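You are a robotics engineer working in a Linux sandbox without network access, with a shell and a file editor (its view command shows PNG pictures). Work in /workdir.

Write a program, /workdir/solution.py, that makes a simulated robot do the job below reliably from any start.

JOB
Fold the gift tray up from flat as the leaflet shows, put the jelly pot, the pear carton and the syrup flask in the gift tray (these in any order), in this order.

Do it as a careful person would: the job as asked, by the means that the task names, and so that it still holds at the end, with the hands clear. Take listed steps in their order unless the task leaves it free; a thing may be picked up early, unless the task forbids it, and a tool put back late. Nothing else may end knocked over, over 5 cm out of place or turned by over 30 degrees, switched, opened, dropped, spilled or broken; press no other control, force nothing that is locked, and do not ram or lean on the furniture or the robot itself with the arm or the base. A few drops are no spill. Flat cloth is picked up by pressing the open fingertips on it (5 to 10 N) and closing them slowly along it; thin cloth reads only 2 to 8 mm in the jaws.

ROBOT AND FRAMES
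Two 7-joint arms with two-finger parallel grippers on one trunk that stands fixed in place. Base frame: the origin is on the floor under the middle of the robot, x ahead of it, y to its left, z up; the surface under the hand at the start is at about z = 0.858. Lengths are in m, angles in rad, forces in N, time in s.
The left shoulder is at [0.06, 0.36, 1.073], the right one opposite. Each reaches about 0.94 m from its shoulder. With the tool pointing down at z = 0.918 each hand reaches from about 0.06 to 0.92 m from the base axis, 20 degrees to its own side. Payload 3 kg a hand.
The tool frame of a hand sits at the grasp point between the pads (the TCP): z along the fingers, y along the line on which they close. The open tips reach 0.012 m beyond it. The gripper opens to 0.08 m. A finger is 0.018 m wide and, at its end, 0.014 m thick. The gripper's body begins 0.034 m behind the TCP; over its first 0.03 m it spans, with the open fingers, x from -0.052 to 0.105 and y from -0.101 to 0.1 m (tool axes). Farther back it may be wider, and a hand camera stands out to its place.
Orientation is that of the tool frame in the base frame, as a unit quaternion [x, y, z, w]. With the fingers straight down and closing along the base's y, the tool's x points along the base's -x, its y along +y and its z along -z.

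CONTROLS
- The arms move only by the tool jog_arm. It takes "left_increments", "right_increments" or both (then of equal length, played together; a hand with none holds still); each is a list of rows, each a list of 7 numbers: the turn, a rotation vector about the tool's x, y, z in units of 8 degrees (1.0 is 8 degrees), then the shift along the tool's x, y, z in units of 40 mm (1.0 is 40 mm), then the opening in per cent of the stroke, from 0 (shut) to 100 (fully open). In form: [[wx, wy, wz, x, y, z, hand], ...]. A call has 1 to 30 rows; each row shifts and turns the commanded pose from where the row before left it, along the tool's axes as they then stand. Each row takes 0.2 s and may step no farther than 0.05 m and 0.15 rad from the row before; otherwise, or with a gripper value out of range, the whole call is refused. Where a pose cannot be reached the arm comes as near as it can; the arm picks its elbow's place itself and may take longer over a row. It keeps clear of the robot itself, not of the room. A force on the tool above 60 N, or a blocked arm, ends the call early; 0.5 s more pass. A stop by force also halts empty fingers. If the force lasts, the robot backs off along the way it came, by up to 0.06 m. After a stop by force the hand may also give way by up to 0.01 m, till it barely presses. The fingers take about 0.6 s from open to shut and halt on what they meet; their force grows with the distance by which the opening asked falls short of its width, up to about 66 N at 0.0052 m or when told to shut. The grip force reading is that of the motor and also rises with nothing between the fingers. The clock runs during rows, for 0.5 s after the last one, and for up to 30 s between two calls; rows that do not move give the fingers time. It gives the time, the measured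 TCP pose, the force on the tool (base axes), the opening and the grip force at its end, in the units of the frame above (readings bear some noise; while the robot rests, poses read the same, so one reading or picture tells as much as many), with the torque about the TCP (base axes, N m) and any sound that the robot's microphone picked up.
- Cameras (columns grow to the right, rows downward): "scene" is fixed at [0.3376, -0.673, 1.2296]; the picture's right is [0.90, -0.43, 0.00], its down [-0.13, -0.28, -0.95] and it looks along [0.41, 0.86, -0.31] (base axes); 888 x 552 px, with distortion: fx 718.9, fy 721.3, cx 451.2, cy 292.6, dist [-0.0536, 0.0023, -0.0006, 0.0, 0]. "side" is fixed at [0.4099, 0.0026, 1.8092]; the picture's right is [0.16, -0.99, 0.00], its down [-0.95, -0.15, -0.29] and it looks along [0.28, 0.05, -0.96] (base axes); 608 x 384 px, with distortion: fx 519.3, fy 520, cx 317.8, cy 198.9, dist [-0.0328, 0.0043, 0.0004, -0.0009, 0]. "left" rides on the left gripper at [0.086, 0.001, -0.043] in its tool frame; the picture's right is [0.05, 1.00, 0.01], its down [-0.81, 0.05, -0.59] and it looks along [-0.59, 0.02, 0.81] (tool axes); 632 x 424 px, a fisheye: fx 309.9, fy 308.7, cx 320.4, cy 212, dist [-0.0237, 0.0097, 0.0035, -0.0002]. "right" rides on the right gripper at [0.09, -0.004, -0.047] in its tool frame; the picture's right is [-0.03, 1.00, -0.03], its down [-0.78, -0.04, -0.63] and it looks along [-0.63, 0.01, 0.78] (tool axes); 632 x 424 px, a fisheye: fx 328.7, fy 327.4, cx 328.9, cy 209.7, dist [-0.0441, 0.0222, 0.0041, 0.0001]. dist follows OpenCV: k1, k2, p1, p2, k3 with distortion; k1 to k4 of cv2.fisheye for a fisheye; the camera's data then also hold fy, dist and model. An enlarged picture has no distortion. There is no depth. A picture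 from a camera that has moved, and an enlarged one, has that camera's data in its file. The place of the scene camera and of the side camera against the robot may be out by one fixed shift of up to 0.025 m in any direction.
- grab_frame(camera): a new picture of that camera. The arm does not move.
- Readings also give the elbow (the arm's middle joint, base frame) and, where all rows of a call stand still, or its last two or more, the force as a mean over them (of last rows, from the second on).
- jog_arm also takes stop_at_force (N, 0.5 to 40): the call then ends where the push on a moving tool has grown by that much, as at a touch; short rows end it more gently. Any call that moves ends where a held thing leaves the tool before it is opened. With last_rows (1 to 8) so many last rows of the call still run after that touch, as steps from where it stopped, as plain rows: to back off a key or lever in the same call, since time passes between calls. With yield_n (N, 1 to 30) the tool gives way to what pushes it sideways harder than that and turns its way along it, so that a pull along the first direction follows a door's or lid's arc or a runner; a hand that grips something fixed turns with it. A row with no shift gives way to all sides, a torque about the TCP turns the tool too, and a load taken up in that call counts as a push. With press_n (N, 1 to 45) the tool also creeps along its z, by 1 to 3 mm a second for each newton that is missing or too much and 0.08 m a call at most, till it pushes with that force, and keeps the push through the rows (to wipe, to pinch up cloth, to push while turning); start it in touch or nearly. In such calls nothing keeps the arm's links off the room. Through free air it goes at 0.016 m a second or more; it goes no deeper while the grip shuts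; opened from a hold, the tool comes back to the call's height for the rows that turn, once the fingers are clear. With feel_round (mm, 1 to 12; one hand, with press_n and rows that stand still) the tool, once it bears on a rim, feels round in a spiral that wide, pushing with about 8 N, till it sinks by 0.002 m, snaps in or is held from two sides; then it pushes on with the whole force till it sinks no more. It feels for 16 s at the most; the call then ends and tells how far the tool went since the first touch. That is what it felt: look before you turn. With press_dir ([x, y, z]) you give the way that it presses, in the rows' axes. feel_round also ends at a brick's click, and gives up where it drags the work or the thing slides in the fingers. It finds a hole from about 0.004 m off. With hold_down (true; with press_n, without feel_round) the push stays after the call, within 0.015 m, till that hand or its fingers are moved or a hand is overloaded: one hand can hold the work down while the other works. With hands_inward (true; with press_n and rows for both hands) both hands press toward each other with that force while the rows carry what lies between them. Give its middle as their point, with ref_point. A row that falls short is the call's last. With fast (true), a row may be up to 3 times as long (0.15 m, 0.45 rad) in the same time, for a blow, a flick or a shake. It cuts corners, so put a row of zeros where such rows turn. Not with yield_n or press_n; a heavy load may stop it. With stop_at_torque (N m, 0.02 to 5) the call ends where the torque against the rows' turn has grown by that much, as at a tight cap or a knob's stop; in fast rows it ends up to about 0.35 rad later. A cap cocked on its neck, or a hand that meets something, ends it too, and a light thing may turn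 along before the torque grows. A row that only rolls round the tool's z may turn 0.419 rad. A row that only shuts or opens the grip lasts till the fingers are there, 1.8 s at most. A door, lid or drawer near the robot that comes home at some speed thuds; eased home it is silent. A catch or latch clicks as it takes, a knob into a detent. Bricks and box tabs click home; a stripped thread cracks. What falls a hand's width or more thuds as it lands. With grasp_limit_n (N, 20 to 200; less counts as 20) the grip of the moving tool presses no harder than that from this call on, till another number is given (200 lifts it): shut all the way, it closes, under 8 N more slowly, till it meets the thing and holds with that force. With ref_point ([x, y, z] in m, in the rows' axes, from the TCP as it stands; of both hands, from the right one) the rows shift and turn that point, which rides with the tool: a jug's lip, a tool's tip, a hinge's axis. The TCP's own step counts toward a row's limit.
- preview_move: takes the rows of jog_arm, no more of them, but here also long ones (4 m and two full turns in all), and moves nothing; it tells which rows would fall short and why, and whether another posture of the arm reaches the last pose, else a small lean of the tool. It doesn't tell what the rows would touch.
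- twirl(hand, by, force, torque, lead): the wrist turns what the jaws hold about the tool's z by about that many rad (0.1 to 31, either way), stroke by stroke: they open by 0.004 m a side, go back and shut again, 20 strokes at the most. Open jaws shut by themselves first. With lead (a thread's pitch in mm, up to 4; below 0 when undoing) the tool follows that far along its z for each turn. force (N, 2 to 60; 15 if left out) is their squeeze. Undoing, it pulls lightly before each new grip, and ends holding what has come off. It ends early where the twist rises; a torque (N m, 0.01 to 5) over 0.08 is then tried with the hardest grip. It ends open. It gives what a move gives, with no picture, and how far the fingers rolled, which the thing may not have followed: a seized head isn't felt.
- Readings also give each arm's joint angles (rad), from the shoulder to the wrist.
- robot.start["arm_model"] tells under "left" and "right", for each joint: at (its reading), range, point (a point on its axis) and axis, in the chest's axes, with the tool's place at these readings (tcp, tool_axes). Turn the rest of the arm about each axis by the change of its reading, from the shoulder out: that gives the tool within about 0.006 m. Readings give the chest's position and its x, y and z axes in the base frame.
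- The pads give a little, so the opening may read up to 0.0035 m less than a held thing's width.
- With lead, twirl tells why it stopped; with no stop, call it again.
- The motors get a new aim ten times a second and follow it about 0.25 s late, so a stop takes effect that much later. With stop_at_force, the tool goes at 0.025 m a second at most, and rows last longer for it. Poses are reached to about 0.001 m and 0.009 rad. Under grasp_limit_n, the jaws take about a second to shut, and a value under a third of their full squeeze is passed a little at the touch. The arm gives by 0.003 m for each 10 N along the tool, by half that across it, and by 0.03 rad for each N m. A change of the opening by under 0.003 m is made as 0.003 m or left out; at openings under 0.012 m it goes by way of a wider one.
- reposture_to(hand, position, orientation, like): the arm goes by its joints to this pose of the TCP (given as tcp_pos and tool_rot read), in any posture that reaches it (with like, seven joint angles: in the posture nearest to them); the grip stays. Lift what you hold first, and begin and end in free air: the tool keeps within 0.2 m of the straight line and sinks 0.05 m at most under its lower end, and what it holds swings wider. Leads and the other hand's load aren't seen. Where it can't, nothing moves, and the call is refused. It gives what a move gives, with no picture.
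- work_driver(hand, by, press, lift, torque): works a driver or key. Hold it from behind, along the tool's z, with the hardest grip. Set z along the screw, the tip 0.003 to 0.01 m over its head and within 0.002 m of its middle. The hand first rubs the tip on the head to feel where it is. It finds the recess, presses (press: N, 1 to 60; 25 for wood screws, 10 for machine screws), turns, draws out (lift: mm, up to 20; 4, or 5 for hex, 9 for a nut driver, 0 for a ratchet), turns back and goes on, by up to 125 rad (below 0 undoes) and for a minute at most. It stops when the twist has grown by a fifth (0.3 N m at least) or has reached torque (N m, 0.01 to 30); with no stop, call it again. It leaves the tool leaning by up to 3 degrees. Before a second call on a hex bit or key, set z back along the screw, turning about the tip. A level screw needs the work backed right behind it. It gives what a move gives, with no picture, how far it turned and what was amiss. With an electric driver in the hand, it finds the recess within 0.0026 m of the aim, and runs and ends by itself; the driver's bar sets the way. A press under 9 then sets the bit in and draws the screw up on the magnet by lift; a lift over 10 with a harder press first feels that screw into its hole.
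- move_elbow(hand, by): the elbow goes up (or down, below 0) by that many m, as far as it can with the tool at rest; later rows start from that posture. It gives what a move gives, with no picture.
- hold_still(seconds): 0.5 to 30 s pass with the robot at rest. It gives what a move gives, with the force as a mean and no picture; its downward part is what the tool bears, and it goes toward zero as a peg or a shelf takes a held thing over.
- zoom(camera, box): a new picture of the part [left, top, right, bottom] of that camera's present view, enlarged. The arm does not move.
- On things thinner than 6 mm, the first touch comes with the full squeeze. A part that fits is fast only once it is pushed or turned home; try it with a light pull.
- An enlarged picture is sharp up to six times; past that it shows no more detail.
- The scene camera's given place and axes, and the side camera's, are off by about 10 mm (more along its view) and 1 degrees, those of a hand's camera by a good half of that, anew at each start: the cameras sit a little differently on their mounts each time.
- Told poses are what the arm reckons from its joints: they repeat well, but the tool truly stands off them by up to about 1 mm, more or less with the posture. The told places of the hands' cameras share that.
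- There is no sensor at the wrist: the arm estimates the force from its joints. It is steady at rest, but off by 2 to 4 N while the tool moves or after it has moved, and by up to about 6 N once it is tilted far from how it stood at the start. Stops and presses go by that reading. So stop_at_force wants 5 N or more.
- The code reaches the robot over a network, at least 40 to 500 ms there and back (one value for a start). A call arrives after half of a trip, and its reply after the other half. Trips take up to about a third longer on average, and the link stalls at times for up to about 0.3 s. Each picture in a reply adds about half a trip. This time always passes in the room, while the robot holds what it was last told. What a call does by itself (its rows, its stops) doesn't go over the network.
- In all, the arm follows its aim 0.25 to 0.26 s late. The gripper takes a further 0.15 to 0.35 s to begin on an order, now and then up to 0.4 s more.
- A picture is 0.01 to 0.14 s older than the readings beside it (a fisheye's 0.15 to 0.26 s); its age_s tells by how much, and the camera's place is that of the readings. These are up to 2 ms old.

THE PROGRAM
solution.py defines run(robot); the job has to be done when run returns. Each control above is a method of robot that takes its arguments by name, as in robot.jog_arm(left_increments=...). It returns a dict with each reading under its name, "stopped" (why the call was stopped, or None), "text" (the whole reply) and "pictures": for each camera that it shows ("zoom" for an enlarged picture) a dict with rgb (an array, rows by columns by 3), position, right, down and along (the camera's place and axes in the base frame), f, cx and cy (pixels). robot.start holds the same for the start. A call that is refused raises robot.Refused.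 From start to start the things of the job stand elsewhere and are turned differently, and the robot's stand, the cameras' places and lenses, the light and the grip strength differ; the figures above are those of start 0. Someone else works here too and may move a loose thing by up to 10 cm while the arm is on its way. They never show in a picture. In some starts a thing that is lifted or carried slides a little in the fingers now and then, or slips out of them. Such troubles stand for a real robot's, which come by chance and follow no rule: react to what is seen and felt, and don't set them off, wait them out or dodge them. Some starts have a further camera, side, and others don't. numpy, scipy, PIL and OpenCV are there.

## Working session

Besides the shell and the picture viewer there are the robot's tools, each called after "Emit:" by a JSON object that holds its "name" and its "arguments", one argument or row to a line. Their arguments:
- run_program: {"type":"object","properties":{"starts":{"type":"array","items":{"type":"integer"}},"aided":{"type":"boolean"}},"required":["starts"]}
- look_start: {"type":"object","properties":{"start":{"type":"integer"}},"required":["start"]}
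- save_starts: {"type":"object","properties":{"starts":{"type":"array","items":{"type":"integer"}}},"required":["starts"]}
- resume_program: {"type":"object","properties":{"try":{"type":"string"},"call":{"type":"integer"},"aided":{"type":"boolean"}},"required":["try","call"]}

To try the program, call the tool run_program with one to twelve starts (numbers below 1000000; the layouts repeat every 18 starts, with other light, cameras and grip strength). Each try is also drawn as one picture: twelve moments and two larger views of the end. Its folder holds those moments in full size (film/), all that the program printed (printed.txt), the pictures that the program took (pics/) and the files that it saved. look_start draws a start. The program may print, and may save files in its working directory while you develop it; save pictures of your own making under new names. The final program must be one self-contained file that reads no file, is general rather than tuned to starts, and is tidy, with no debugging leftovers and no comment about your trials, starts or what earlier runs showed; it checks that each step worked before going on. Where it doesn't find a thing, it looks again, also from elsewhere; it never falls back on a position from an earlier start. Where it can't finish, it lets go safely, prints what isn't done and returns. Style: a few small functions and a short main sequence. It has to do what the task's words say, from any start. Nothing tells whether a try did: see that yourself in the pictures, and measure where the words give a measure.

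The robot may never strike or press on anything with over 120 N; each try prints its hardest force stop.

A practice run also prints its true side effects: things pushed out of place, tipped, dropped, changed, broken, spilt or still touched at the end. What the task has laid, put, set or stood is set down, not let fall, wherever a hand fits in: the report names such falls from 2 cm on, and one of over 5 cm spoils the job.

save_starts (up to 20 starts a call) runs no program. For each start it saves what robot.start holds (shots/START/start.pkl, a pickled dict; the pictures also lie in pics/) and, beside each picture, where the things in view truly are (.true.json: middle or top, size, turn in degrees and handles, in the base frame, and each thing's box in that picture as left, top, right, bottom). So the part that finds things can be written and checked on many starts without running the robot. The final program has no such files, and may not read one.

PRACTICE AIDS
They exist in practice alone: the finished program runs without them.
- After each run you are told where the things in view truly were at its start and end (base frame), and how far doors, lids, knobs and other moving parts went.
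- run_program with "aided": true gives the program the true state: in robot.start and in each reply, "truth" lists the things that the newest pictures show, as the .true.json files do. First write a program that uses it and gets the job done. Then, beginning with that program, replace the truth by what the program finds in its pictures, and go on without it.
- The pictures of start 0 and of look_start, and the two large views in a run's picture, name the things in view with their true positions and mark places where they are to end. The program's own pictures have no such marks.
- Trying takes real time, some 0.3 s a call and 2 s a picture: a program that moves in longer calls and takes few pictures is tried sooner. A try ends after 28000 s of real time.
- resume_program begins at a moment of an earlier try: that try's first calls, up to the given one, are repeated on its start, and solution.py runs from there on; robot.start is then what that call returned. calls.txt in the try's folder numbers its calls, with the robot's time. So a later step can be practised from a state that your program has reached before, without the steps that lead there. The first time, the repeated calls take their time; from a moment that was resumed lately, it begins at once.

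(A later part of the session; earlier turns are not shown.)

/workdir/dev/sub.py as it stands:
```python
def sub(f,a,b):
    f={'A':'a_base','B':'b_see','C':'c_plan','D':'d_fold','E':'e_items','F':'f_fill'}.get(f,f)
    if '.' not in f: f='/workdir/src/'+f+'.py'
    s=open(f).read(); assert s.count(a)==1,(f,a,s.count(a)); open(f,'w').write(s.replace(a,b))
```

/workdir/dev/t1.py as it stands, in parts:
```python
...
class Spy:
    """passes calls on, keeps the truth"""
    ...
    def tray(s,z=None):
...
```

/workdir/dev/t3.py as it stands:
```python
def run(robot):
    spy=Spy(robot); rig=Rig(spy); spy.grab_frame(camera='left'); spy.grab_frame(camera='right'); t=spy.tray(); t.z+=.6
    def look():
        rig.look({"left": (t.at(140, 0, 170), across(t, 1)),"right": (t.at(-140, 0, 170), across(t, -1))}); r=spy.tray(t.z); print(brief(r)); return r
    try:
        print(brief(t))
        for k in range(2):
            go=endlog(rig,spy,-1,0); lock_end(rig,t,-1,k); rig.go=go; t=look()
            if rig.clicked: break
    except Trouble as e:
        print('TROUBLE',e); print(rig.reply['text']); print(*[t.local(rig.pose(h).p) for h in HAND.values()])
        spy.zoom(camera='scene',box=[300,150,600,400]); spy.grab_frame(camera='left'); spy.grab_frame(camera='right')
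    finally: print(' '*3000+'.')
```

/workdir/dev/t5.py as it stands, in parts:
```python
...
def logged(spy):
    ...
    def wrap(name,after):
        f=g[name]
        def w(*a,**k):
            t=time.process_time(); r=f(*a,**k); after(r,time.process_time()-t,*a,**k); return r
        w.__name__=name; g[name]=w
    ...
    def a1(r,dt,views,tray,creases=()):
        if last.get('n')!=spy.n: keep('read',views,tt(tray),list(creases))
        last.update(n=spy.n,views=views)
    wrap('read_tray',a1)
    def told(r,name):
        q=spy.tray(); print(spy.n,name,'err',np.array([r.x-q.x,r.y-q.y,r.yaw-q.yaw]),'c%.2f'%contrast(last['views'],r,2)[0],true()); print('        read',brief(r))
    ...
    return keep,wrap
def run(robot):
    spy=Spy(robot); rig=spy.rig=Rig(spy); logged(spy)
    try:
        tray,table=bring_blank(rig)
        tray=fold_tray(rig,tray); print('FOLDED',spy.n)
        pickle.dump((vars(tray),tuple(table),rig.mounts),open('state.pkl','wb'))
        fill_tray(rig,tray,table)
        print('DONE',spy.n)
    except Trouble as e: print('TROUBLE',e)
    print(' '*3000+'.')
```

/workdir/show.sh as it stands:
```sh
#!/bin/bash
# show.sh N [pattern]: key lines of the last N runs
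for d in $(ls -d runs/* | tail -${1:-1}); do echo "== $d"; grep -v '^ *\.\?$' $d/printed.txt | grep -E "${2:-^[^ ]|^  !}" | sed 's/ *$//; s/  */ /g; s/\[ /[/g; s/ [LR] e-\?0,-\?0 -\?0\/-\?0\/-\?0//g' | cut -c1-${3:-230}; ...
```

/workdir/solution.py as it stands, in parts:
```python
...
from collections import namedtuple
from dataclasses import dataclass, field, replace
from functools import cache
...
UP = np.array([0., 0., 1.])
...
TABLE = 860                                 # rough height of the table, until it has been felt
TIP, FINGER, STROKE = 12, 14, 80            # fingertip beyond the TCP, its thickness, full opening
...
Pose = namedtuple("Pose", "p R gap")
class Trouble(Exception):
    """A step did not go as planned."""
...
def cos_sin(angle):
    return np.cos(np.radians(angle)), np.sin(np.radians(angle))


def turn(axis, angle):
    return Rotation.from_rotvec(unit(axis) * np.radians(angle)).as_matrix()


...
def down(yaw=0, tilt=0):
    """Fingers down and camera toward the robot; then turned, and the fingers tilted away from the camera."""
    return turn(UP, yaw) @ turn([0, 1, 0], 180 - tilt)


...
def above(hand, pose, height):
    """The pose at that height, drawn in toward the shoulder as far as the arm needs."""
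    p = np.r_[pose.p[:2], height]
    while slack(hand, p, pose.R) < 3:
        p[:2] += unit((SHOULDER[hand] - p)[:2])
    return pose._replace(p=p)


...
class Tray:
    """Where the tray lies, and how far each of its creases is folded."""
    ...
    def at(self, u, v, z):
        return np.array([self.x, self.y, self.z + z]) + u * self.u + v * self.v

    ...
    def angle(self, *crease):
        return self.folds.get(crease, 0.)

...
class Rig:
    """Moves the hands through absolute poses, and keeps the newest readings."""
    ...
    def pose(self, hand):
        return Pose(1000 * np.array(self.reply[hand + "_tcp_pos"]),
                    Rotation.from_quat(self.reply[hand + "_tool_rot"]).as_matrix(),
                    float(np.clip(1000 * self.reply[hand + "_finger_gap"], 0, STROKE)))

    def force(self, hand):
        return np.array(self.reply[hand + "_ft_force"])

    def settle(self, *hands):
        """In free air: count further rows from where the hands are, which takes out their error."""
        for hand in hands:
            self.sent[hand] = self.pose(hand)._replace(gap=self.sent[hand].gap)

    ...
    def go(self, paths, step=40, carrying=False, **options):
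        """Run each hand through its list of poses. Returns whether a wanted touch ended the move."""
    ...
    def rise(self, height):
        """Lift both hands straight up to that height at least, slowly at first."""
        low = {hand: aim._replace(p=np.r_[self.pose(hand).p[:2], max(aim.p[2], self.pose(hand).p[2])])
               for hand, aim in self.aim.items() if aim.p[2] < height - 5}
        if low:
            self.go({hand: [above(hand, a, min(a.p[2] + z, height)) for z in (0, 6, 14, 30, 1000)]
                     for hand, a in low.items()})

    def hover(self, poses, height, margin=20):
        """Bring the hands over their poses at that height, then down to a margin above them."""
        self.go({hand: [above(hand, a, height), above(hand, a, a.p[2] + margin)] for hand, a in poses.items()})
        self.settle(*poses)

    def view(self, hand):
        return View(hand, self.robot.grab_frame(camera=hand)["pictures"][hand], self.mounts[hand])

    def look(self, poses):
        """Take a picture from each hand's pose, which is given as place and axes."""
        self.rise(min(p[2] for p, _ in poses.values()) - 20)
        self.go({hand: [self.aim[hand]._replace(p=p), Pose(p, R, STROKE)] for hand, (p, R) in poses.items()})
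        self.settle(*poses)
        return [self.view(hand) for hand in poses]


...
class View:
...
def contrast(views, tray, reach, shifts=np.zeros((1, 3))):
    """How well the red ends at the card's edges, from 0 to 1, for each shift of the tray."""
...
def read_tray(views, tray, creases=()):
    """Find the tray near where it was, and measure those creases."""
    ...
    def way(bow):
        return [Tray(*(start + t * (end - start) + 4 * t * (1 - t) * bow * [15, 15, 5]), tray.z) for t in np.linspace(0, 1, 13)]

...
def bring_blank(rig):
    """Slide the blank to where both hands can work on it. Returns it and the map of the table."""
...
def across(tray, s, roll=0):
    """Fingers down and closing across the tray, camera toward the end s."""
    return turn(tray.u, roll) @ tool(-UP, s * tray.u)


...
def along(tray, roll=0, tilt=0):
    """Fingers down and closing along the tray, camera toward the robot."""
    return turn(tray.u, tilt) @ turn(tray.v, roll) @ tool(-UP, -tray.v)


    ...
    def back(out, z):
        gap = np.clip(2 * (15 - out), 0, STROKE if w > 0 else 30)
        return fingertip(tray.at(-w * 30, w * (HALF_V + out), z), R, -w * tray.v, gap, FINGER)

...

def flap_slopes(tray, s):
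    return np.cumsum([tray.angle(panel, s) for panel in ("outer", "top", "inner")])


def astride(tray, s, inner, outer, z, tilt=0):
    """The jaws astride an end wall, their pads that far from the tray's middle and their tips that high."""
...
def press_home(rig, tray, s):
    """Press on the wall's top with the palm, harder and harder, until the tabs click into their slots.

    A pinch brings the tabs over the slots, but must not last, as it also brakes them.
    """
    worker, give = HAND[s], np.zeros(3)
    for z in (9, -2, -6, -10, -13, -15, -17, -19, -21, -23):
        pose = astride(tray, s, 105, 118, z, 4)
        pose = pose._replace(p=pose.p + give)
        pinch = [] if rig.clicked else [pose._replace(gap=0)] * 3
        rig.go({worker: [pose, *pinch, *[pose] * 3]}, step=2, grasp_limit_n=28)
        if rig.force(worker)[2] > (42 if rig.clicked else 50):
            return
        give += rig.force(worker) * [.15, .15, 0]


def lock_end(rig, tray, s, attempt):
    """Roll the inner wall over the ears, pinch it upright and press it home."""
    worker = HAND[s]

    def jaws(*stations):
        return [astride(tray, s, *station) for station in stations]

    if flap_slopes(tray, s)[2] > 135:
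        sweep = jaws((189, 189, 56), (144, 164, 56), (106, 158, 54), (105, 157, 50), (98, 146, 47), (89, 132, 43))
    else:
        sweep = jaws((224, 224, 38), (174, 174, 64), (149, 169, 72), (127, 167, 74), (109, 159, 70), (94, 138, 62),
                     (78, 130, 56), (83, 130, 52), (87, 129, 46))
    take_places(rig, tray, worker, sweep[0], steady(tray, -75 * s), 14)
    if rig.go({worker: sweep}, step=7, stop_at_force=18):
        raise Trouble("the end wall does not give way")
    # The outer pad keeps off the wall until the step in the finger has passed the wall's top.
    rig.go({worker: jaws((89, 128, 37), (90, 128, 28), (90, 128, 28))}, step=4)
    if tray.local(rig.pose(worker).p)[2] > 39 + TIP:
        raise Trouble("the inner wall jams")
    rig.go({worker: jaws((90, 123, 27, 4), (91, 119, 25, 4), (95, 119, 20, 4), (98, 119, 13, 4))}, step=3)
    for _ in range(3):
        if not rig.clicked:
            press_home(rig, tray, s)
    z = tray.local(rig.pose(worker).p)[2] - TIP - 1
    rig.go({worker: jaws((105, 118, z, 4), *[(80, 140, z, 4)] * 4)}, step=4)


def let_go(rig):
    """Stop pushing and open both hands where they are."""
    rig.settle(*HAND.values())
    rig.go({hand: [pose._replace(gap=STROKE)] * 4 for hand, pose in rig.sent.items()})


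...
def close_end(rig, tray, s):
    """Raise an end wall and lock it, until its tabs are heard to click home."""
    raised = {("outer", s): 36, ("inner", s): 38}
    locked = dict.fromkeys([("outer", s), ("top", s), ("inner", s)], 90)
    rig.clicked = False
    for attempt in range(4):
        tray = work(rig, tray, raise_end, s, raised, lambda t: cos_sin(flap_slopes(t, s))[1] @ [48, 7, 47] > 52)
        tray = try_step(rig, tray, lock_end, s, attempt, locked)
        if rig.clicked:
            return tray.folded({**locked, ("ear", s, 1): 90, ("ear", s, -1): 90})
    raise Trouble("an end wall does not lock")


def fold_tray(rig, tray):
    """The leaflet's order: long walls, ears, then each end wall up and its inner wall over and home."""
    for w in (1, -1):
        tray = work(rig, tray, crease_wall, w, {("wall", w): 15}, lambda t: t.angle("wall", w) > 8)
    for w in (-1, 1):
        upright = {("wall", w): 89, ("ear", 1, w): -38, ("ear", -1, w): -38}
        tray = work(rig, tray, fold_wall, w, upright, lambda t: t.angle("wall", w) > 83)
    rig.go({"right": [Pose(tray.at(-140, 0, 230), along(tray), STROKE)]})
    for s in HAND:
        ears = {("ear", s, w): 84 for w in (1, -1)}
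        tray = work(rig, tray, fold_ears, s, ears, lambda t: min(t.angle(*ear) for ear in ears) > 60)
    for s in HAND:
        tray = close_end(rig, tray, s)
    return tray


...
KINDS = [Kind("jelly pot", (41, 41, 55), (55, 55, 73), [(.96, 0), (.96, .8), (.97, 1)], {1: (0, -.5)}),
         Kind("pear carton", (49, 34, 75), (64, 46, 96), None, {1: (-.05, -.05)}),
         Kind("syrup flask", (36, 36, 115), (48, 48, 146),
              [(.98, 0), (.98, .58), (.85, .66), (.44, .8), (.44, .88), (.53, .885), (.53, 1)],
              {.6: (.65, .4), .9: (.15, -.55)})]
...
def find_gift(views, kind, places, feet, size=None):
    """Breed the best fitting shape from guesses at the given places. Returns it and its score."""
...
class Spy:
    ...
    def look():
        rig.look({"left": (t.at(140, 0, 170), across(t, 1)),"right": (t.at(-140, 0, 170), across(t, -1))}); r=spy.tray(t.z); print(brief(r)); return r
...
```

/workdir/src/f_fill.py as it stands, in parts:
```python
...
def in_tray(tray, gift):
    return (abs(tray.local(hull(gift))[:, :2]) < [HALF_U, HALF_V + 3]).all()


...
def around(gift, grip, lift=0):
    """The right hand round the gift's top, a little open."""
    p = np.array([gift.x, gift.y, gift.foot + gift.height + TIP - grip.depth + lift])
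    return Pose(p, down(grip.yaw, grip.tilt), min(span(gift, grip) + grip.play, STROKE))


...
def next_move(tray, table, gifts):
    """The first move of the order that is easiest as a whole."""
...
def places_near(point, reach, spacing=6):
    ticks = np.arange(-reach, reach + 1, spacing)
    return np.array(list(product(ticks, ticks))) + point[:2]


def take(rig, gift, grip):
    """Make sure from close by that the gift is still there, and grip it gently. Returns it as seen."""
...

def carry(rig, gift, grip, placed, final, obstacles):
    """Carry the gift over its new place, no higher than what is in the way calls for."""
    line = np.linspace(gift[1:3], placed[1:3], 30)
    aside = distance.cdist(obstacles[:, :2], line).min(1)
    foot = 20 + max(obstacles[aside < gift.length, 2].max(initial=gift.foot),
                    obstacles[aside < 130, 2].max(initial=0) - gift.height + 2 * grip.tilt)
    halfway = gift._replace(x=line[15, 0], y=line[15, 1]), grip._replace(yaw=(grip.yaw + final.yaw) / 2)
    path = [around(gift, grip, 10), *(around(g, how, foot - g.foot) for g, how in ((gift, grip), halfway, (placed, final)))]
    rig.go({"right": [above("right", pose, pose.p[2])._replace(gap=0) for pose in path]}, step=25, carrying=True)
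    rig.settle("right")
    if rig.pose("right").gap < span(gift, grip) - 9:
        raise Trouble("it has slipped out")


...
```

Emit:
{"name": "resume_program", "arguments": {
  "try": "075_start4",
  "call": 151,
  "aided": true
}}

```text
start 4: the program ran to its end; ended at 411 s after 9 calls; force stops 0; side effects: gift tray is still touched; gift tray left side is still touched; gift tray left inner is still touched; picture: runs/082_start4/film.png
truly, at the start (base frame, m): gift tray middle [0.735, 0.206, 0.857], turned 65.0 degrees; jelly pot middle [0.551, -0.071, 0.899], turned -104.0 degrees; gift tray inside top [0.732, 0.208, 0.859], turned 65.0 degrees; pear carton middle [0.633, -0.087, 0.912], turned -139.0 degrees; syrup flask middle [0.704, -0.12, 0.931], turned -46.0 degrees; hazelnut cup middle [0.58, -0.33, 0.893], turned -176.0 degrees; gift tray right board middle [0.627, -0.096, 0.862], turned -106.0 degrees; gift tray back wall middle [0.653, 0.244, 0.857], turned to 0.0 degrees (shut 90.0, open 0.0); gift tray right back ear middle [0.713, 0.37, 0.857], turned to 0.0 degrees (shut 90.0, open 0.0); juice glass middle [0.744, 0.541, 0.898], turned 78.0 degrees; gift tray right outer wall middle [0.794, 0.331, 0.857], turned to 0.0 degrees (shut 90.0, open 0.0); gift tray right wall top middle [0.805, 0.355, 0.857], turned to 0.0 degrees (shut 90.0, open 0.0); gift tray left back ear middle [0.596, 0.118, 0.857], turned to 0.0 degrees (shut 90.0, open 0.0); gift tray right inner wall middle [0.816, 0.38, 0.857], turned to 0.0 degrees (shut 90.0, open 0.0); oat cup middle [0.598, -0.469, 0.893], turned -160.0 degrees; gift tray left inner wall middle [0.654, 0.032, 0.857], turned to 0.0 degrees (shut 90.0, open 0.0)
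truly, at the end (base frame, m): gift tray middle [0.534, 0.309, 0.857], turned 77.0 degrees; jelly pot middle [0.551, -0.071, 0.899], turned -104.0 degrees; gift tray inside top [0.53, 0.31, 0.859], turned 77.0 degrees; pear carton middle [0.633, -0.087, 0.912], turned -139.0 degrees; syrup flask middle [0.704, -0.12, 0.931], turned -46.0 degrees; gift tray left inner wall middle [0.51, 0.211, 0.903], turned to 89.2 degrees (shut 90.0, open 0.0); gift tray left wall top middle [0.505, 0.188, 0.907], turned to 31.9 degrees (shut 90.0, open 0.0); gift tray left outer wall middle [0.506, 0.193, 0.88], turned to 75.2 degrees (shut 90.0, open 0.0); gift tray left back ear middle [0.471, 0.21, 0.881], turned to 88.3 degrees (shut 90.0, open 0.0); gift tray left front ear middle [0.549, 0.206, 0.879], turned to 115.6 degrees (shut 90.0, open 0.0); gift tray right back ear middle [0.522, 0.425, 0.881], turned to 89.6 degrees (shut 90.0, open 0.0); gift tray back wall middle [0.468, 0.325, 0.881], turned to 88.4 degrees (shut 90.0, open 0.0); gift tray right inner wall middle [0.558, 0.413, 0.882], turned to 89.7 degrees (shut 90.0, open 0.0); gift tray right outer wall middle [0.56, 0.42, 0.881], turned to 89.4 degrees (shut 90.0, open 0.0); gift tray right wall top middle [0.559, 0.416, 0.905], turned to 89.5 degrees (shut 90.0, open 0.0); gift tray front wall middle [0.598, 0.294, 0.881], turned to 91.7 degrees (shut 90.0, open 0.0)
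truly, parts that move: gift tray back wall turns from 90 (shut) to 0 (open) degrees: 0 at the start, 0 to 88.4 on the way, 88.4 at the end; gift tray right back ear turns from 90 (shut) to 0 (open) degrees: 0 at the start, 0 to 89.6 on the way, 89.6 at the end; gift tray right outer wall turns from 90 (shut) to 0 (open) degrees: 0 at the start, 0 to 89.4 on the way, 89.4 at the end; gift tray right wall top turns from 90 (shut) to 0 (open) degrees: 0 at the start, 0 to 89.5 on the way, 89.5 at the end; gift tray left back ear turns from 90 (shut) to 0 (open) degrees: 0 at the start, 0 to 90.7 on the way, 88.3 at the end; gift tray right inner wall turns from 90 (shut) to 0 (open) degrees: 0 at the start, 0 to 89.7 on the way, 89.7 at the end; gift tray left inner wall turns from 90 (shut) to 0 (open) degrees: 0 at the start, 0 to 132 on the way, 89.2 at the end; gift tray left wall top turns from 90 (shut) to 0 (open) degrees: 1.4 at the start, 1.4 to 69.8 on the way, 31.9 at the end
                                                                                                                                                                                                                                                                                                                                                                                                                                                                                                                                                                                                                                                                                                                                                                                                                                                                                                                                                                                                                                                                                                                                                                                                                                                                                                                                                                                                                                                        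                                                                                                                                                                                                                                                                                                                                                                                                                                                                                                                                                                                                                                                                                                                                                                                                                                                                                                                                                                                                                                                                                                                                          .
```

```bash
cd /workdir && ./show.sh 2 '^[^ ]|^  [ !]' 100
```

```text
== runs/081_start4
(530.0 309.0 -13.0 z856.1) w 0,88 L e90,90 89/90/90 R e82,82 32/1/36
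E3 224..224 z58.3 F-1,-1,3 g0.0/20 e82,82 32/1/36 H[1. 0.1] tilt[0.1 0. ] yaw-0.1
E4 224..224 z39.1 F1,-2,2 g0.0/19 e82,82 32/1/36 H[0.4 37.3] tilt[0.1 0.1] yaw-0.1
E5 87..129 z48.2 F0,1,5 g41.8/0 e89,89 84/12/102 H[0.6 36.9] tilt[-0.2 0.1] yaw0.1
E6 88..127 z30.2 F-1,-0,6 g38.9/1 e89,89 87/11/129 H[0.7 36.7] tilt[-0. 0.1] yaw0.0
E7 94..116 z20.5 F-7,0,12 g22.3/2 e90,90 91/19/138 H[0.5 36.5] tilt[-0.6 -3.8] yaw0.1
E8 101..115 z15.4 F-6,-1,10 g14.2/6 e90,90 91/42/128 H[1.5 37.9] tilt[-0.7 -3.8] yaw-0.4
E9 101..114 z8.0 F4,-3,18 g13.3/0 e90,90 90/69/106 H[1.7 36.5] tilt[-0.5 -3.2] yaw-0.4
E10 102..115 z7.7 F5,-3,22 g13.0/0 e90,90 91/68/110 H[1.4 36.1] tilt[-0.7 -2.7] yaw-0.1
 ! 11 heard: click, click
E11 102..115 z5.8 F6,-4,26 g13.0/0 e90,90 90/89/91 H[0.9 35.8] tilt[-0.8 -2.7] yaw-0.1
E12 102..115 z5.8 F1,-2,28 g12.8/0 e90,90 90/89/91 H[1.1 35.7] tilt[-0.7 -2.7] yaw-0.1
E13 102..115 z5.8 F3,-2,32 g13.0/0 e90,90 90/89/91 H[0.8 35.4] tilt[-0.8 -2.7] yaw0.0
E14 102..115 z5.7 F4,-3,35 g13.0/1 e90,90 90/89/91 H[0.6 35.2] tilt[-0.9 -2.5] yaw0.0
E15 102..115 z5.7 F3,-1,38 g13.0/0 e90,90 90/89/91 H[0.7 35.3] tilt[-1. -2.5] yaw0.0
E16 102..115 z5.7 F1,-1,41 g13.0/1 e90,90 90/89/91 H[0.9 35.1] tilt[-1. -2.4] yaw0.0
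E17 102..115 z5.6 F3,-2,44 g13.3/1 e90,90 90/89/91 H[0.7 34.9] tilt[-1.1 -2.3] yaw-0.1
E18 80..141 z6.3 F-1,-3,4 g60.6/0 e90,90 89/88/91 H[2.2 36.8] tilt[-0.2 -3.6] yaw0.1
(533.0 308.0 -13.2 z856.1) w 0,89 L e90,90 89/90/90 R e90,90 89/88/91
== runs/082_start4
(533.0 309.0 -13.2 z856.1) w 0,88 L e90,90 89/90/90 R e86,86 52/40/75
E3 189..189 z75.8 F-1,-2,1 g0.0/20 e86,86 52/40/75 H[1.7 1.2] tilt[0.1 -0.2] yaw-0.4
E4 189..189 z57.7 F-0,-1,3 g0.0/20 e86,86 52/40/75 H[4. 37.9] tilt[-0.4 0.1] yaw0.1
E5 90..133 z47.8 F4,-3,7 g42.9/1 e108,88 67/41/81 H[3.8 36.8] tilt[-0.6 0.2] yaw-0.0
E6 87..127 z44.7 F5,-4,25 g40.3/4 e116,88 75/32/89 H[2.6 35.5] tilt[-1.6 0.5] yaw-0.0
TROUBLE the inner wall jams
time: 409.6
left_tcp_pos: [0.4737, 0.4009, 0.8773]
left_tool_rot: [0.78, 0.62, -0.05, -0.065]
left_ft_force: [-13.8, 0.6, 35.5]
left_wrist_torque: [-0.13, -1.32, -0.13]
left_finger_gap: 0.0763
left_grasp_force: 0.1
left_joint angles: [-1.531, 0.361, 1.393, 2.532, -0.592, 0.803, -1.45]
left_elbow: [0.1461, 0.4821, 1.3629]
right_tcp_pos: [0.5093, 0.2049, 0.9122]
right_tool_rot: [0.116, 0.993, 0.013, 0.006]
right_ft_force: [-5.4, -3.6, 25.1]
right_wrist_torque: [0.35, 0.03, 0.17]
right_finger_gap: 0.0403
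right_grasp_force: 4.4
right_joint angles: [0.922, 0.693, -0.031, 1.475, 0.031, 0.948, 1.112]
right_elbow: [0.222, -0.15, 1.2627]
right joints allow a turn about the tool's z of: [1.222, -5.236]
chest position: [-0.0014, -0.0007, 1.0729]
chest axes: [[1.0, 0.0, 0.0014], [0.0, 1.0, 0.0006], [-0.0014, -0.0006, 1.0]]
[76. -78.7 21.2] [-106.8 0.6 56.1]
```

```bash
cd /workdir && python3 - <<'EOF'
exec(open('/workdir/dev/sub.py').read())
sub('D','''    if flap_slopes(tray, s)[2] > 135:
        sweep = jaws((189, 189, 56), (144, 164, 56), (106, 158, 54), (105, 157, 50), (98, 146, 47), (89, 132, 43))
    else:
        sweep = jaws((224, 224, 38), (174, 174, 64), (149, 169, 72), (127, 167, 74), (109, 159, 70), (94, 138, 62),
                     (78, 130, 56), (83, 130, 52), (87, 129, 46))
''','''    curl = tray.angle("top", s) + tray.angle("inner", s) if attempt else 0
    if curl > 100:
        sweep = jaws((100, 180, 66), (85, 165, 66), (85, 165, 30), (65, 145, 32), (39, 119, 46), (84, 122, 47), (87, 128, 44))
    else:
        z = 72 if curl < 65 else 62
        sweep = jaws((224, 224, 38), (174, 174, z - 8), (149, 169, z), (127, 167, z + 2), (109, 159, z - 2), (94, 138, 62),
                     (78, 130, 56), (83, 130, 52), (87, 129, 46))
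''')
sub('D','''def flap_slopes(tray, s):
    return np.cumsum([tray.angle(panel, s) for panel in ("outer", "top", "inner")])


''','')
sub('D','lambda t: cos_sin(flap_slopes(t, s))[1] @ [48, 7, 47] > 52','lambda t: t.angle("outer", s) > 18')
sub('D','''        if rig.force(worker)[2] > (42 if rig.clicked else 50):''','''        if rig.force(worker)[2] > (38 if rig.clicked else 50):''')
sub('D','''    rig.go({"right": [Pose(tray.at(-140, 0, 230), along(tray), STROKE)]})
''','''    rig.go({"right": [Pose(tray.at(-140, 0, 230), along(tray), STROKE)]})
    rig.spread_elbow("left")
''')
sub('A','''    def view(self, hand):''','''    def spread_elbow(self, hand):
        """An elbow that points outward takes its wrist out of the other hand's way."""
        self.reply = self.robot.move_elbow(hand=hand, by=-.06)
        self.settle(hand)

    def view(self, hand):''')
sub('dev/t3.py','for k in range(2):','for k in range(1,3):')
EOF
cat src/*.py dev/t1.py dev/t3.py > solution.py
```

```text
(no output)
```

Emit:
{"name": "resume_program", "arguments": {
  "try": "075_start4",
  "call": 151,
  "aided": true
}}

```text
start 4: the program ran to its end; ended at 415 s after 9 calls; force stops 0; side effects: gift tray is still touched; gift tray left inner is still touched; picture: runs/083_start4/film.png
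truly, at the start (base frame, m): gift tray middle [0.735, 0.206, 0.857], turned 65.0 degrees; jelly pot middle [0.551, -0.071, 0.899], turned -104.0 degrees; gift tray inside top [0.732, 0.208, 0.859], turned 65.0 degrees; pear carton middle [0.633, -0.087, 0.912], turned -139.0 degrees; syrup flask middle [0.704, -0.12, 0.931], turned -46.0 degrees; hazelnut cup middle [0.58, -0.33, 0.893], turned -176.0 degrees; gift tray right board middle [0.627, -0.096, 0.862], turned -106.0 degrees; gift tray back wall middle [0.653, 0.244, 0.857], turned to 0.0 degrees (shut 90.0, open 0.0); gift tray right back ear middle [0.713, 0.37, 0.857], turned to 0.0 degrees (shut 90.0, open 0.0); juice glass middle [0.744, 0.541, 0.898], turned 78.0 degrees; gift tray right outer wall middle [0.794, 0.331, 0.857], turned to 0.0 degrees (shut 90.0, open 0.0); gift tray right wall top middle [0.805, 0.355, 0.857], turned to 0.0 degrees (shut 90.0, open 0.0); gift tray left back ear middle [0.596, 0.118, 0.857], turned to 0.0 degrees (shut 90.0, open 0.0); gift tray right inner wall middle [0.816, 0.38, 0.857], turned to 0.0 degrees (shut 90.0, open 0.0); oat cup middle [0.598, -0.469, 0.893], turned -160.0 degrees; gift tray left inner wall middle [0.654, 0.032, 0.857], turned to 0.0 degrees (shut 90.0, open 0.0)
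truly, at the end (base frame, m): gift tray middle [0.537, 0.311, 0.857], turned 77.0 degrees; jelly pot middle [0.551, -0.071, 0.899], turned -104.0 degrees; gift tray inside top [0.533, 0.312, 0.859], turned 77.0 degrees; pear carton middle [0.633, -0.087, 0.912], turned -139.0 degrees; syrup flask middle [0.704, -0.12, 0.931], turned -46.0 degrees; gift tray left inner wall middle [0.515, 0.213, 0.902], turned to 100.9 degrees (shut 90.0, open 0.0); gift tray left wall top middle [0.51, 0.191, 0.907], turned to 24.5 degrees (shut 90.0, open 0.0); gift tray left outer wall middle [0.511, 0.195, 0.881], turned to 76.5 degrees (shut 90.0, open 0.0); gift tray left back ear middle [0.476, 0.214, 0.881], turned to 93.3 degrees (shut 90.0, open 0.0); gift tray left front ear middle [0.55, 0.198, 0.881], turned to 93.3 degrees (shut 90.0, open 0.0); gift tray right back ear middle [0.524, 0.427, 0.881], turned to 89.6 degrees (shut 90.0, open 0.0); gift tray back wall middle [0.471, 0.326, 0.881], turned to 88.5 degrees (shut 90.0, open 0.0); gift tray right inner wall middle [0.56, 0.415, 0.882], turned to 89.6 degrees (shut 90.0, open 0.0); gift tray right outer wall middle [0.561, 0.422, 0.881], turned to 89.4 degrees (shut 90.0, open 0.0); gift tray right wall top middle [0.56, 0.419, 0.905], turned to 89.5 degrees (shut 90.0, open 0.0); gift tray right front ear middle [0.597, 0.411, 0.881], turned to 89.6 degrees (shut 90.0, open 0.0)
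truly, parts that move: gift tray back wall turns from 90 (shut) to 0 (open) degrees: 0 at the start, 0 to 88.5 on the way, 88.5 at the end; gift tray right back ear turns from 90 (shut) to 0 (open) degrees: 0 at the start, 0 to 89.6 on the way, 89.6 at the end; gift tray right outer wall turns from 90 (shut) to 0 (open) degrees: 0 at the start, 0 to 89.4 on the way, 89.4 at the end; gift tray right wall top turns from 90 (shut) to 0 (open) degrees: 0 at the start, 0 to 89.5 on the way, 89.5 at the end; gift tray left back ear turns from 90 (shut) to 0 (open) degrees: 0 at the start, 0 to 93.3 on the way, 93.3 at the end; gift tray right inner wall turns from 90 (shut) to 0 (open) degrees: 0 at the start, 0 to 89.6 on the way, 89.6 at the end; gift tray left inner wall turns from 90 (shut) to 0 (open) degrees: 0 at the start, 0 to 100.9 on the way, 100.9 at the end; gift tray left wall top turns from 90 (shut) to 0 (open) degrees: 39.9 at the start, 24.5 to 42.3 on the way, 24.5 at the end
                                                                                                                                                                                                                                                                                                                                                                                                                                                                                                                                                                                                                                                                                                                                                                                                                                                                                                                                                                                                                                                                                                                                                                                                                                                                                                                                                                                                                                                   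                                                                                                                                                                                                                                                                                                                                                                                                                                                                                                                                                                                                                                                                                                                                                                                                                                                                                                                                                                                                                                                                                                                                               .
```

```bash
cd /workdir && ./show.sh 1 '^[^ ]|^  [ !]' 70
```

```text
== runs/083_start4
(533.0 309.0 -13.2 z856.1) w 0,88 L e90,90 89/90/90 R e86,86 52/40/75
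E3 100..180 z86.3 F-1,-2,2 g80.0/0 e86,86 52/40/75 H[1.5 1.2] tilt[0.1
E4 100..180 z66.0 F0,-2,2 g80.0/0 e86,86 52/40/75 H[3.9 37.7] tilt[-0.
E5 89..130 z45.4 F-3,-2,4 g41.5/1 e88,88 72/42/81 H[-1.5 34.5] tilt[-0
E6 89..128 z42.8 F-1,-3,25 g38.9/0 e91,91 76/24/100 H[-2. 33.3] tilt[-
TROUBLE the inner wall jams
time: 412.7
left_tcp_pos: [0.4751, 0.401, 0.8771]
left_tool_rot: [0.779, 0.622, -0.046, -0.065]
left_ft_force: [-7.1, 3.6, 33.3]
left_wrist_torque: [-0.01, -1.35, 0.09]
left_finger_gap: 0.0777
left_grasp_force: 0.0
left_joint angles: [-1.531, 0.363, 1.395, 2.534, -0.602, 0.798, -1.436
left_elbow: [0.146, 0.4819, 1.3631]
right_tcp_pos: [0.5092, 0.2061, 0.9103]
right_tool_rot: [0.116, 0.993, 0.014, 0.002]
right_ft_force: [-2.7, 1.6, 24.6]
right_wrist_torque: [0.28, -0.21, 0.13]
right_finger_gap: 0.0389
right_grasp_force: 0.5
right_joint angles: [0.927, 0.7, -0.037, 1.47, 0.044, 0.949, 1.105]
right_elbow: [0.223, -0.1491, 1.2622]
right joints allow a turn about the tool's z of: [1.222, -5.236]
chest position: [-0.0012, -0.0004, 1.0729]
chest axes: [[1.0, 0.0, 0.0011], [0.0, 1.0, 0.0004], [-0.0011, -0.0004
[76.4 -77.3 21. ] [-105.6 0.3 54.2]
```

```bash
cd /workdir && python3 - <<'EOF'
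exec(open('/workdir/dev/sub.py').read())
sub('D','(39, 119, 46), (84, 122, 47), (87, 128, 44))','(38, 118, 46),\n                     (82, 118, 47), (87, 118, 40), (89, 120, 32))')
sub('D','(83, 130, 52), (87, 129, 46))','(83, 130, 52), (87, 129, 46), (89, 128, 37))')
sub('D','jaws((89, 128, 37), (90, 128, 28), (90, 128, 28))','jaws((90, 128, 28)) * 2')
sub('dev/t3.py',"print(rig.reply['text']); ","")
EOF
cat src/*.py dev/t1.py dev/t3.py > solution.py
```

```text
(no output)
```

Emit:
{"name": "resume_program", "arguments": {
  "try": "075_start4",
  "call": 151,
  "aided": true
}}

```text
start 4: the program ran to its end; ended at 411 s after 8 calls; force stops 0; side effects: gift tray is still touched; gift tray left side is still touched; gift tray left inner is still touched; picture: runs/084_start4/film.png
truly, at the start (base frame, m): gift tray middle [0.735, 0.206, 0.857], turned 65.0 degrees; jelly pot middle [0.551, -0.071, 0.899], turned -104.0 degrees; gift tray inside top [0.732, 0.208, 0.859], turned 65.0 degrees; pear carton middle [0.633, -0.087, 0.912], turned -139.0 degrees; syrup flask middle [0.704, -0.12, 0.931], turned -46.0 degrees; hazelnut cup middle [0.58, -0.33, 0.893], turned -176.0 degrees; gift tray right board middle [0.627, -0.096, 0.862], turned -106.0 degrees; gift tray back wall middle [0.653, 0.244, 0.857], turned to 0.0 degrees (shut 90.0, open 0.0); gift tray right back ear middle [0.713, 0.37, 0.857], turned to 0.0 degrees (shut 90.0, open 0.0); juice glass middle [0.744, 0.541, 0.898], turned 78.0 degrees; gift tray right outer wall middle [0.794, 0.331, 0.857], turned to 0.0 degrees (shut 90.0, open 0.0); gift tray right wall top middle [0.805, 0.355, 0.857], turned to 0.0 degrees (shut 90.0, open 0.0); gift tray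 left back ear middle [0.596, 0.118, 0.857], turned to 0.0 degrees (shut 90.0, open 0.0); gift tray right inner wall middle [0.816, 0.38, 0.857], turned to 0.0 degrees (shut 90.0, open 0.0); oat cup middle [0.598, -0.469, 0.893], turned -160.0 degrees; gift tray left inner wall middle [0.654, 0.032, 0.857], turned to 0.0 degrees (shut 90.0, open 0.0)
truly, at the end (base frame, m): gift tray middle [0.542, 0.33, 0.857], turned 77.0 degrees; jelly pot middle [0.551, -0.071, 0.899], turned -104.0 degrees; gift tray inside top [0.538, 0.331, 0.859], turned 77.0 degrees; pear carton middle [0.633, -0.087, 0.912], turned -139.0 degrees; syrup flask middle [0.704, -0.12, 0.931], turned -46.0 degrees; gift tray left inner wall middle [0.519, 0.232, 0.902], turned to 81.7 degrees (shut 90.0, open 0.0); gift tray left wall top middle [0.514, 0.209, 0.907], turned to 42.7 degrees (shut 90.0, open 0.0); gift tray left outer wall middle [0.515, 0.214, 0.88], turned to 74.4 degrees (shut 90.0, open 0.0); gift tray left front ear middle [0.554, 0.214, 0.881], turned to 88.2 degrees (shut 90.0, open 0.0); gift tray left back ear middle [0.48, 0.231, 0.881], turned to 88.2 degrees (shut 90.0, open 0.0); gift tray back wall middle [0.476, 0.345, 0.881], turned to 88.1 degrees (shut 90.0, open 0.0); gift tray right back ear middle [0.529, 0.446, 0.881], turned to 89.5 degrees (shut 90.0, open 0.0); gift tray right inner wall middle [0.565, 0.434, 0.882], turned to 89.6 degrees (shut 90.0, open 0.0); gift tray right outer wall middle [0.567, 0.441, 0.881], turned to 89.4 degrees (shut 90.0, open 0.0); gift tray right wall top middle [0.566, 0.438, 0.905], turned to 89.5 degrees (shut 90.0, open 0.0); gift tray right front ear middle [0.603, 0.429, 0.881], turned to 89.5 degrees (shut 90.0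, open 0.0)
truly, parts that move: gift tray back wall turns from 90 (shut) to 0 (open) degrees: 0 at the start, 0 to 88.3 on the way, 88.1 at the end; gift tray right back ear turns from 90 (shut) to 0 (open) degrees: 0 at the start, 0 to 89.6 on the way, 89.5 at the end; gift tray right outer wall turns from 90 (shut) to 0 (open) degrees: 0 at the start, 0 to 89.4 on the way, 89.4 at the end; gift tray right wall top turns from 90 (shut) to 0 (open) degrees: 0 at the start, 0 to 89.5 on the way, 89.5 at the end; gift tray left back ear turns from 90 (shut) to 0 (open) degrees: 0 at the start, 0 to 88.2 on the way, 88.2 at the end; gift tray right inner wall turns from 90 (shut) to 0 (open) degrees: 0 at the start, 0 to 89.6 on the way, 89.6 at the end; gift tray left inner wall turns from 90 (shut) to 0 (open) degrees: 0 at the start, 0 to 81.7 on the way, 81.7 at the end; gift tray left wall top turns from 90 (shut) to 0 (open) degrees: 39.9 at the start, 39.9 to 42.7 on the way, 42.7 at the end
                                                                                                                                                                                                                                                                                                                                                                                                                                                                                                                                                                                                                                                                                                                                                                                                                                                                                                                                                                                                                                                                                                                                                                                                                                                                                                                                                                                                                                         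                                                                                                                                                                                                                                                                                                                                                                                                                                                                                                                                                                                                                                                                                                                                                                                                                                                                                                                                                                                                                                                                                                                                                         .
```

```bash
cd /workdir && ./show.sh 1 '^[^ ]|^  [ !]' 70
```

```text
== runs/084_start4
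(533.0 309.0 -13.2 z856.1) w 0,88 L e90,90 89/90/90 R e86,86 52/40/75
E3 100..180 z86.3 F-1,-2,2 g80.0/0 e86,86 52/40/75 H[1.5 1.2] tilt[0.1
E4 100..180 z66.0 F0,-2,2 g80.0/0 e86,86 52/40/75 H[3.9 37.7] tilt[-0.
 . 5 stopped in row 20 (right hand): the force on the tool changed by 
E5 91..127 z45.5 F2,-2,3 g36.0/0 e88,88 74/43/82 H[0.6 9.1] tilt[0.4 -
TROUBLE the end wall does not give way
[78.4 -76.1 21.7] [-86.5 4.7 56.9]
```

```bash
cd /workdir && python3 - <<'EOF'
exec(open('/workdir/dev/sub.py').read())
sub('D','(38, 118, 46),\n                     (82, 118, 47), (87, 118, 40), (89, 120, 32))','\n                     *[(inner, 119, 46) for inner in range(39, 88, 6)], (88, 119, 39), (89, 121, 32))')
sub('D','(65, 145, 32), \n','(65, 145, 32),\n')
EOF
cat src/*.py dev/t1.py dev/t3.py > solution.py
```

```text
(no output)
```

Emit:
{"name": "resume_program", "arguments": {
  "try": "075_start4",
  "call": 151,
  "aided": true
}}

```text
start 4: the program ran to its end; ended at 448 s after 21 calls; force stops 0; side effects: none; picture: runs/085_start4/film.png
truly, at the start (base frame, m): gift tray middle [0.735, 0.206, 0.857], turned 65.0 degrees; jelly pot middle [0.551, -0.071, 0.899], turned -104.0 degrees; gift tray inside top [0.732, 0.208, 0.859], turned 65.0 degrees; pear carton middle [0.633, -0.087, 0.912], turned -139.0 degrees; syrup flask middle [0.704, -0.12, 0.931], turned -46.0 degrees; hazelnut cup middle [0.58, -0.33, 0.893], turned -176.0 degrees; gift tray right board middle [0.627, -0.096, 0.862], turned -106.0 degrees; gift tray back wall middle [0.653, 0.244, 0.857], turned to 0.0 degrees (shut 90.0, open 0.0); gift tray right back ear middle [0.713, 0.37, 0.857], turned to 0.0 degrees (shut 90.0, open 0.0); juice glass middle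 [0.744, 0.541, 0.898], turned 78.0 degrees; gift tray right outer wall middle [0.794, 0.331, 0.857], turned to 0.0 degrees (shut 90.0, open 0.0); gift tray right wall top middle [0.805, 0.355, 0.857], turned to 0.0 degrees (shut 90.0, open 0.0); gift tray left back ear middle [0.596, 0.118, 0.857], turned to 0.0 degrees (shut 90.0, open 0.0); gift tray right inner wall middle [0.816, 0.38, 0.857], turned to 0.0 degrees (shut 90.0, open 0.0); oat cup middle [0.598, -0.469, 0.893], turned -160.0 degrees; gift tray left inner wall middle [0.654, 0.032, 0.857], turned to 0.0 degrees (shut 90.0, open 0.0)
truly, at the end (base frame, m): gift tray middle [0.536, 0.308, 0.857], turned 76.0 degrees; jelly pot middle [0.551, -0.071, 0.899], turned -104.0 degrees; gift tray inside top [0.532, 0.309, 0.859], turned 76.0 degrees; pear carton middle [0.633, -0.087, 0.912], turned -139.0 degrees; syrup flask middle [0.704, -0.12, 0.931], turned -46.0 degrees; gift tray left wall top middle [0.51, 0.201, 0.905], turned to 87.6 degrees (shut 90.0, open 0.0); gift tray right wall top middle [0.562, 0.415, 0.905], turned to 89.5 degrees (shut 90.0, open 0.0); gift tray left outer wall middle [0.509, 0.198, 0.881], turned to 89.4 degrees (shut 90.0, open 0.0); gift tray right outer wall middle [0.563, 0.419, 0.881], turned to 89.4 degrees (shut 90.0, open 0.0); gift tray left inner wall middle [0.511, 0.205, 0.882], turned to 91.5 degrees (shut 90.0, open 0.0); gift tray right inner wall middle [0.561, 0.412, 0.882], turned to 89.7 degrees (shut 90.0, open 0.0); gift tray right back ear middle [0.526, 0.424, 0.88], turned to 89.6 degrees (shut 90.0, open 0.0); gift tray left back ear middle [0.474, 0.21, 0.88], turned to 89.6 degrees (shut 90.0, open 0.0); gift tray left front ear middle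 [0.546, 0.192, 0.88], turned to 89.6 degrees (shut 90.0, open 0.0); gift tray right front ear middle [0.598, 0.406, 0.88], turned to 89.6 degrees (shut 90.0, open 0.0); gift tray back wall middle [0.471, 0.324, 0.881], turned to 89.4 degrees (shut 90.0, open 0.0)
truly, parts that move: gift tray back wall turns from 90 (shut) to 0 (open) degrees: 0 at the start, 0 to 89.4 on the way, 89.4 at the end; gift tray right back ear turns from 90 (shut) to 0 (open) degrees: 0 at the start, 0 to 89.6 on the way, 89.6 at the end; gift tray right outer wall turns from 90 (shut) to 0 (open) degrees: 0 at the start, 0 to 89.4 on the way, 89.4 at the end; gift tray right wall top turns from 90 (shut) to 0 (open) degrees: 0 at the start, 0 to 89.5 on the way, 89.5 at the end; gift tray left back ear turns from 90 (shut) to 0 (open) degrees: 0 at the start, 0 to 90 on the way, 89.6 at the end; gift tray right inner wall turns from 90 (shut) to 0 (open) degrees: 0 at the start, 0 to 89.7 on the way, 89.7 at the end; gift tray left inner wall turns from 90 (shut) to 0 (open) degrees: 0 at the start, 0 to 119.5 on the way, 91.5 at the end; gift tray left wall top turns from 90 (shut) to 0 (open) degrees: 39.9 at the start, 38.3 to 88.7 on the way, 87.6 at the end
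                                                                                                                                                                                                                                                                                                                                                                                                                                                                                                                                                                                                                                                                                                                                                                                                                                                                                                                                                                                                                                                                                                                                                                                                                                                                                                                                                                                                                                                                                                                                                                                                                                                                                                                                                                                                                                                                                                                                                                                                                                                                                                                                                                                                                                                                                                                                                                                                                                                                                                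                                                                                                  .
```

```bash
cd /workdir && ./show.sh 1 '^[^ ]|^  [ !]' 70
```

```text
== runs/085_start4
(533.0 309.0 -13.2 z856.1) w 0,88 L e90,90 89/90/90 R e86,86 52/40/75
E3 100..180 z86.0 F-1,-2,1 g80.0/0 e86,86 52/40/75 H[1.5 1.3] tilt[-0.
E4 100..180 z66.4 F-1,-2,2 g80.0/0 e86,86 52/40/75 H[3.5 36.7] tilt[-0
E5 90..120 z33.3 F-2,-2,4 g30.2/1 e89,89 84/44/96 H[3.2 36.1] tilt[-0.
E6 88..127 z29.6 F-3,-1,3 g38.9/2 e89,89 85/38/104 H[3.2 36.1] tilt[-0
E7 98..119 z13.5 F-1,-1,2 g21.2/0 e90,90 89/55/113 H[3.2 35.9] tilt[-0
E8 104..117 z9.4 F-2,-2,3 g13.3/1 e90,90 90/58/120 H[3.2 35.5] tilt[0.
 ! 9 heard: click, click
E9 102..116 z6.8 F0,-3,14 g13.3/0 e90,90 90/82/97 H[2.8 34.5] tilt[-0.
E10 102..115 z6.6 F1,-3,18 g13.3/0 e90,90 90/83/97 H[2.6 34. ] tilt[-0
E11 101..115 z5.6 F2,-2,23 g13.3/0 e90,90 90/88/92 H[2.6 33.8] tilt[-1
E12 101..115 z5.5 F1,-3,27 g13.3/0 e90,90 90/88/92 H[2.6 33.5] tilt[-1
E13 101..114 z5.5 F3,-4,31 g13.3/0 e90,90 90/88/92 H[2.4 33.1] tilt[-1
E14 101..114 z5.5 F5,-3,35 g13.3/0 e90,90 90/88/92 H[2. 32.7] tilt[-1.
E15 101..114 z5.5 F3,-3,37 g13.3/0 e90,90 90/89/92 H[2. 32.7] tilt[-1.
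E16 101..114 z5.4 F1,-0,40 g13.3/0 e90,90 90/89/92 H[2.2 32.7] tilt[-1
E17 79..139 z6.3 F1,-2,6 g60.3/0 e90,90 90/88/92 H[2.3 34.7] tilt[-0.1
(536.0 308.0 -13.9 z856.1) w 0,89 L e90,90 89/90/90 R e90,90 89/88/92
```

```bash
cd /workdir && python3 - <<'EOF'
exec(open('/workdir/dev/sub.py').read())
s=open('src/f_fill.py').read()
a=s.index('def carry(')
s=s[:a]+'''def way_over(gift, grip, placed, final, obstacles):
    """The way up from the gift and over to its new place, no higher than what lies between calls for."""
    line = np.linspace(gift[1:3], placed[1:3], 30)
    aside = distance.cdist(obstacles[:, :2], line).min(1)
    foot = max(obstacles[aside < gift.length, 2].max(initial=gift.foot) + 30,
               obstacles[aside < 130, 2].max(initial=0) + 20 - gift.height + 2 * grip.tilt)
    halfway = gift._replace(x=line[15, 0], y=line[15, 1]), grip._replace(yaw=(grip.yaw + final.yaw) / 2)
    way = [around(gift, grip, 10), *(around(g, how, foot - g.foot) for g, how in ((gift, grip), halfway, (placed, final)))]
    return [above("right", pose, pose.p[2]) for pose in way]


def holding(rig):
    return rig.pose("right").gap > 12


def carry(rig, way, step=25, **options):
    touched = rig.go({"right": [pose._replace(gap=0) for pose in way]}, step, carrying=True, **options)
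    if not holding(rig):
        raise Trouble("it has slipped out")
    return touched


def set_down(rig, placed, grip):
    """Lower the gift until it is felt to stand where it should, then open the hand."""
    carry(rig, [around(placed, grip, 72)])
    rig.settle("right")
    touched = carry(rig, [around(placed, grip, -22)], step=5, stop_at_force=6)
    if not touched or rig.pose("right").p[2] > around(placed, grip, 30).p[2]:
        raise Trouble("it does not come to stand")
    rig.go({"right": [rig.aim["right"]._replace(gap=around(placed, grip).gap)] * 3})


def move_gift(rig, tray, gift, grip, placed, final, obstacles):
    """Take a gift to the tray, on which the left camera keeps an eye. If that fails, put it back."""
    rig.go({"left": [Pose(tray.at(330, 0, 240), across(tray, 1), STROKE)]})
    gift = take(rig, gift, grip)
    way = way_over(gift, grip, placed, final, obstacles)
    try:
        carry(rig, way)
        now = read_tray([rig.view("left")], tray)
        if np.hypot(now.x - tray.x, now.y - tray.y) > 10:
            raise Trouble("the tray is no longer where it was")
        set_down(rig, placed, final)
    except Trouble:
        if holding(rig):
            carry(rig, [above("right", rig.pose("right"), way[2].p[2]), way[2], way[1]])
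            set_down(rig, gift, grip)
        raise


def survey(rig, tray, table, known):
    """Look at the tray and the board from three sides each; if need be, again from higher up."""
    for height, reach, yaws in (265, 210, (90, 0, -80)), (330, 280, (-50, 30, 100)):
        over = {"left": tray.at(30, 0, height), "right": np.r_[table.board[:2], tray.z + height]}
        inner, outer = zip(*[rig.look({hand: above(hand, Pose(p - 30 * turn(UP, yaw)[:, 0], down(yaw), 0), p[2])[:2]
                                       for hand, p in over.items()}) for yaw in yaws])
        seen, gifts = read_tray(inner, tray), {}
        for kind in KINDS:
            size = known[kind.name][5:] if known else None
            tries = [find_gift(outer, kind, places_near(table.board, reach), (tray.z + (0 if known else 9), tray.z + 13), size)]
            if known:
                tries.append(find_gift(inner, kind, places_near(seen.at(0, 0, 0), reach - 90), (tray.z, tray.z + 6), size))
            gift, score = max(tries, key=lambda pair: pair[1])
            if score > .15:
                gifts[kind.name] = gift
        if len(gifts) == len(KINDS) and contrast(inner, seen, 2)[0] > .2:
            return seen, gifts
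    raise Trouble("the tray or one of the gifts is not to be seen")


def push_tray(rig, tray, way):
    """Shove the finished tray toward the right arm with both fingers of the left hand."""
    def fingers(u):
        return Pose(tray.at(u, 0, 22 + TIP), across(tray, 1), STROKE)

    rig.go({"right": [Pose(tray.at(-420, 0, 270), along(tray), STROKE)]})
    rig.hover({"left": fingers(150)}, rig.aim["left"].p[2], 0)
    rig.go({"left": [fingers(124 - way), fingers(145 - way)]}, step=5, stop_at_force=12)
    return Tray(*tray.at(-way, 0, 0)[:2], tray.yaw, tray.z, tray.folds)


def fill_tray(rig, tray, table):
    """Bring over one gift after the other, and look at everything anew after each."""
    if tray.y > 200:
        tray = push_tray(rig, tray, tray.y - 180)
    gifts = {}
    for _ in range(10):
        tray, gifts = survey(rig, tray, table, gifts)
        missing = [name for name, gift in gifts.items() if not in_tray(tray, gift)]
        if not missing:
            return
        move = next_move(tray, table, gifts)
        try:
            move_gift(rig, tray, *move[1:])
        except Trouble as trouble:
            print(f"Moving the {move.gift.kind.name} broke off: {trouble}")
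            let_go(rig)
    raise Trouble("last seen outside it: " + ", ".join(missing))
'''
open('src/f_fill.py','w').write(s)
open('src/g_main.py','w').write('''

# ---------------------------------------------------------------- the job

def run(robot):
    rig, undone = Rig(robot), "The tray is neither fully folded nor filled"
    try:
        tray, table = bring_blank(rig)
        tray = fold_tray(rig, tray)
        undone = "The tray is folded, but not filled"
        fill_tray(rig, tray, table)
        print("The tray is folded, and the three gifts stand in it.")
    except (Trouble, robot.Refused) as trouble:
        print(f"{undone}: {trouble}.")
        with suppress(Trouble, robot.Refused):
            let_go(rig)
            rig.rise(TABLE + 250)
''')
sub('A','from dataclasses import','from contextlib import suppress\nfrom dataclasses import')
s=open('dev/t5.py').read()
s=s[:s.index('def run(')]+'''real_run=run
def run(robot):
    spy=Spy(robot); keep,wrap=logged(spy); R=Rig
    def mk(r): spy.rig=R(r); return spy.rig
    globals()['Rig']=mk; st={}
    wrap('bring_blank',lambda r,*a:st.update(table=r[1]))
    def folded(r,*a):
        print('FOLDED',spy.n); pickle.dump((vars(r),tuple(st['table']),spy.rig.mounts),open('state.pkl','wb'))
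    wrap('fold_tray',folded)
    try: real_run(spy)
    finally: print(' '*3000+'.')
'''
open('dev/t5.py','w').write(s)
sub('dev/t5.py',"        last.update(n=spy.n,views=views)\n","        last.update(n=spy.n,views=views)\n        if len(views)==1: print(spy.n,' recheck %.1f %.1f c%.2f'%(r.x-tray.x,r.y-tray.y,contrast(views,r,2)[0]))\n")
EOF
cat src/*.py dev/t1.py dev/t5.py > solution.py; python3 -c "import solution"
```

```text
(no output)
```

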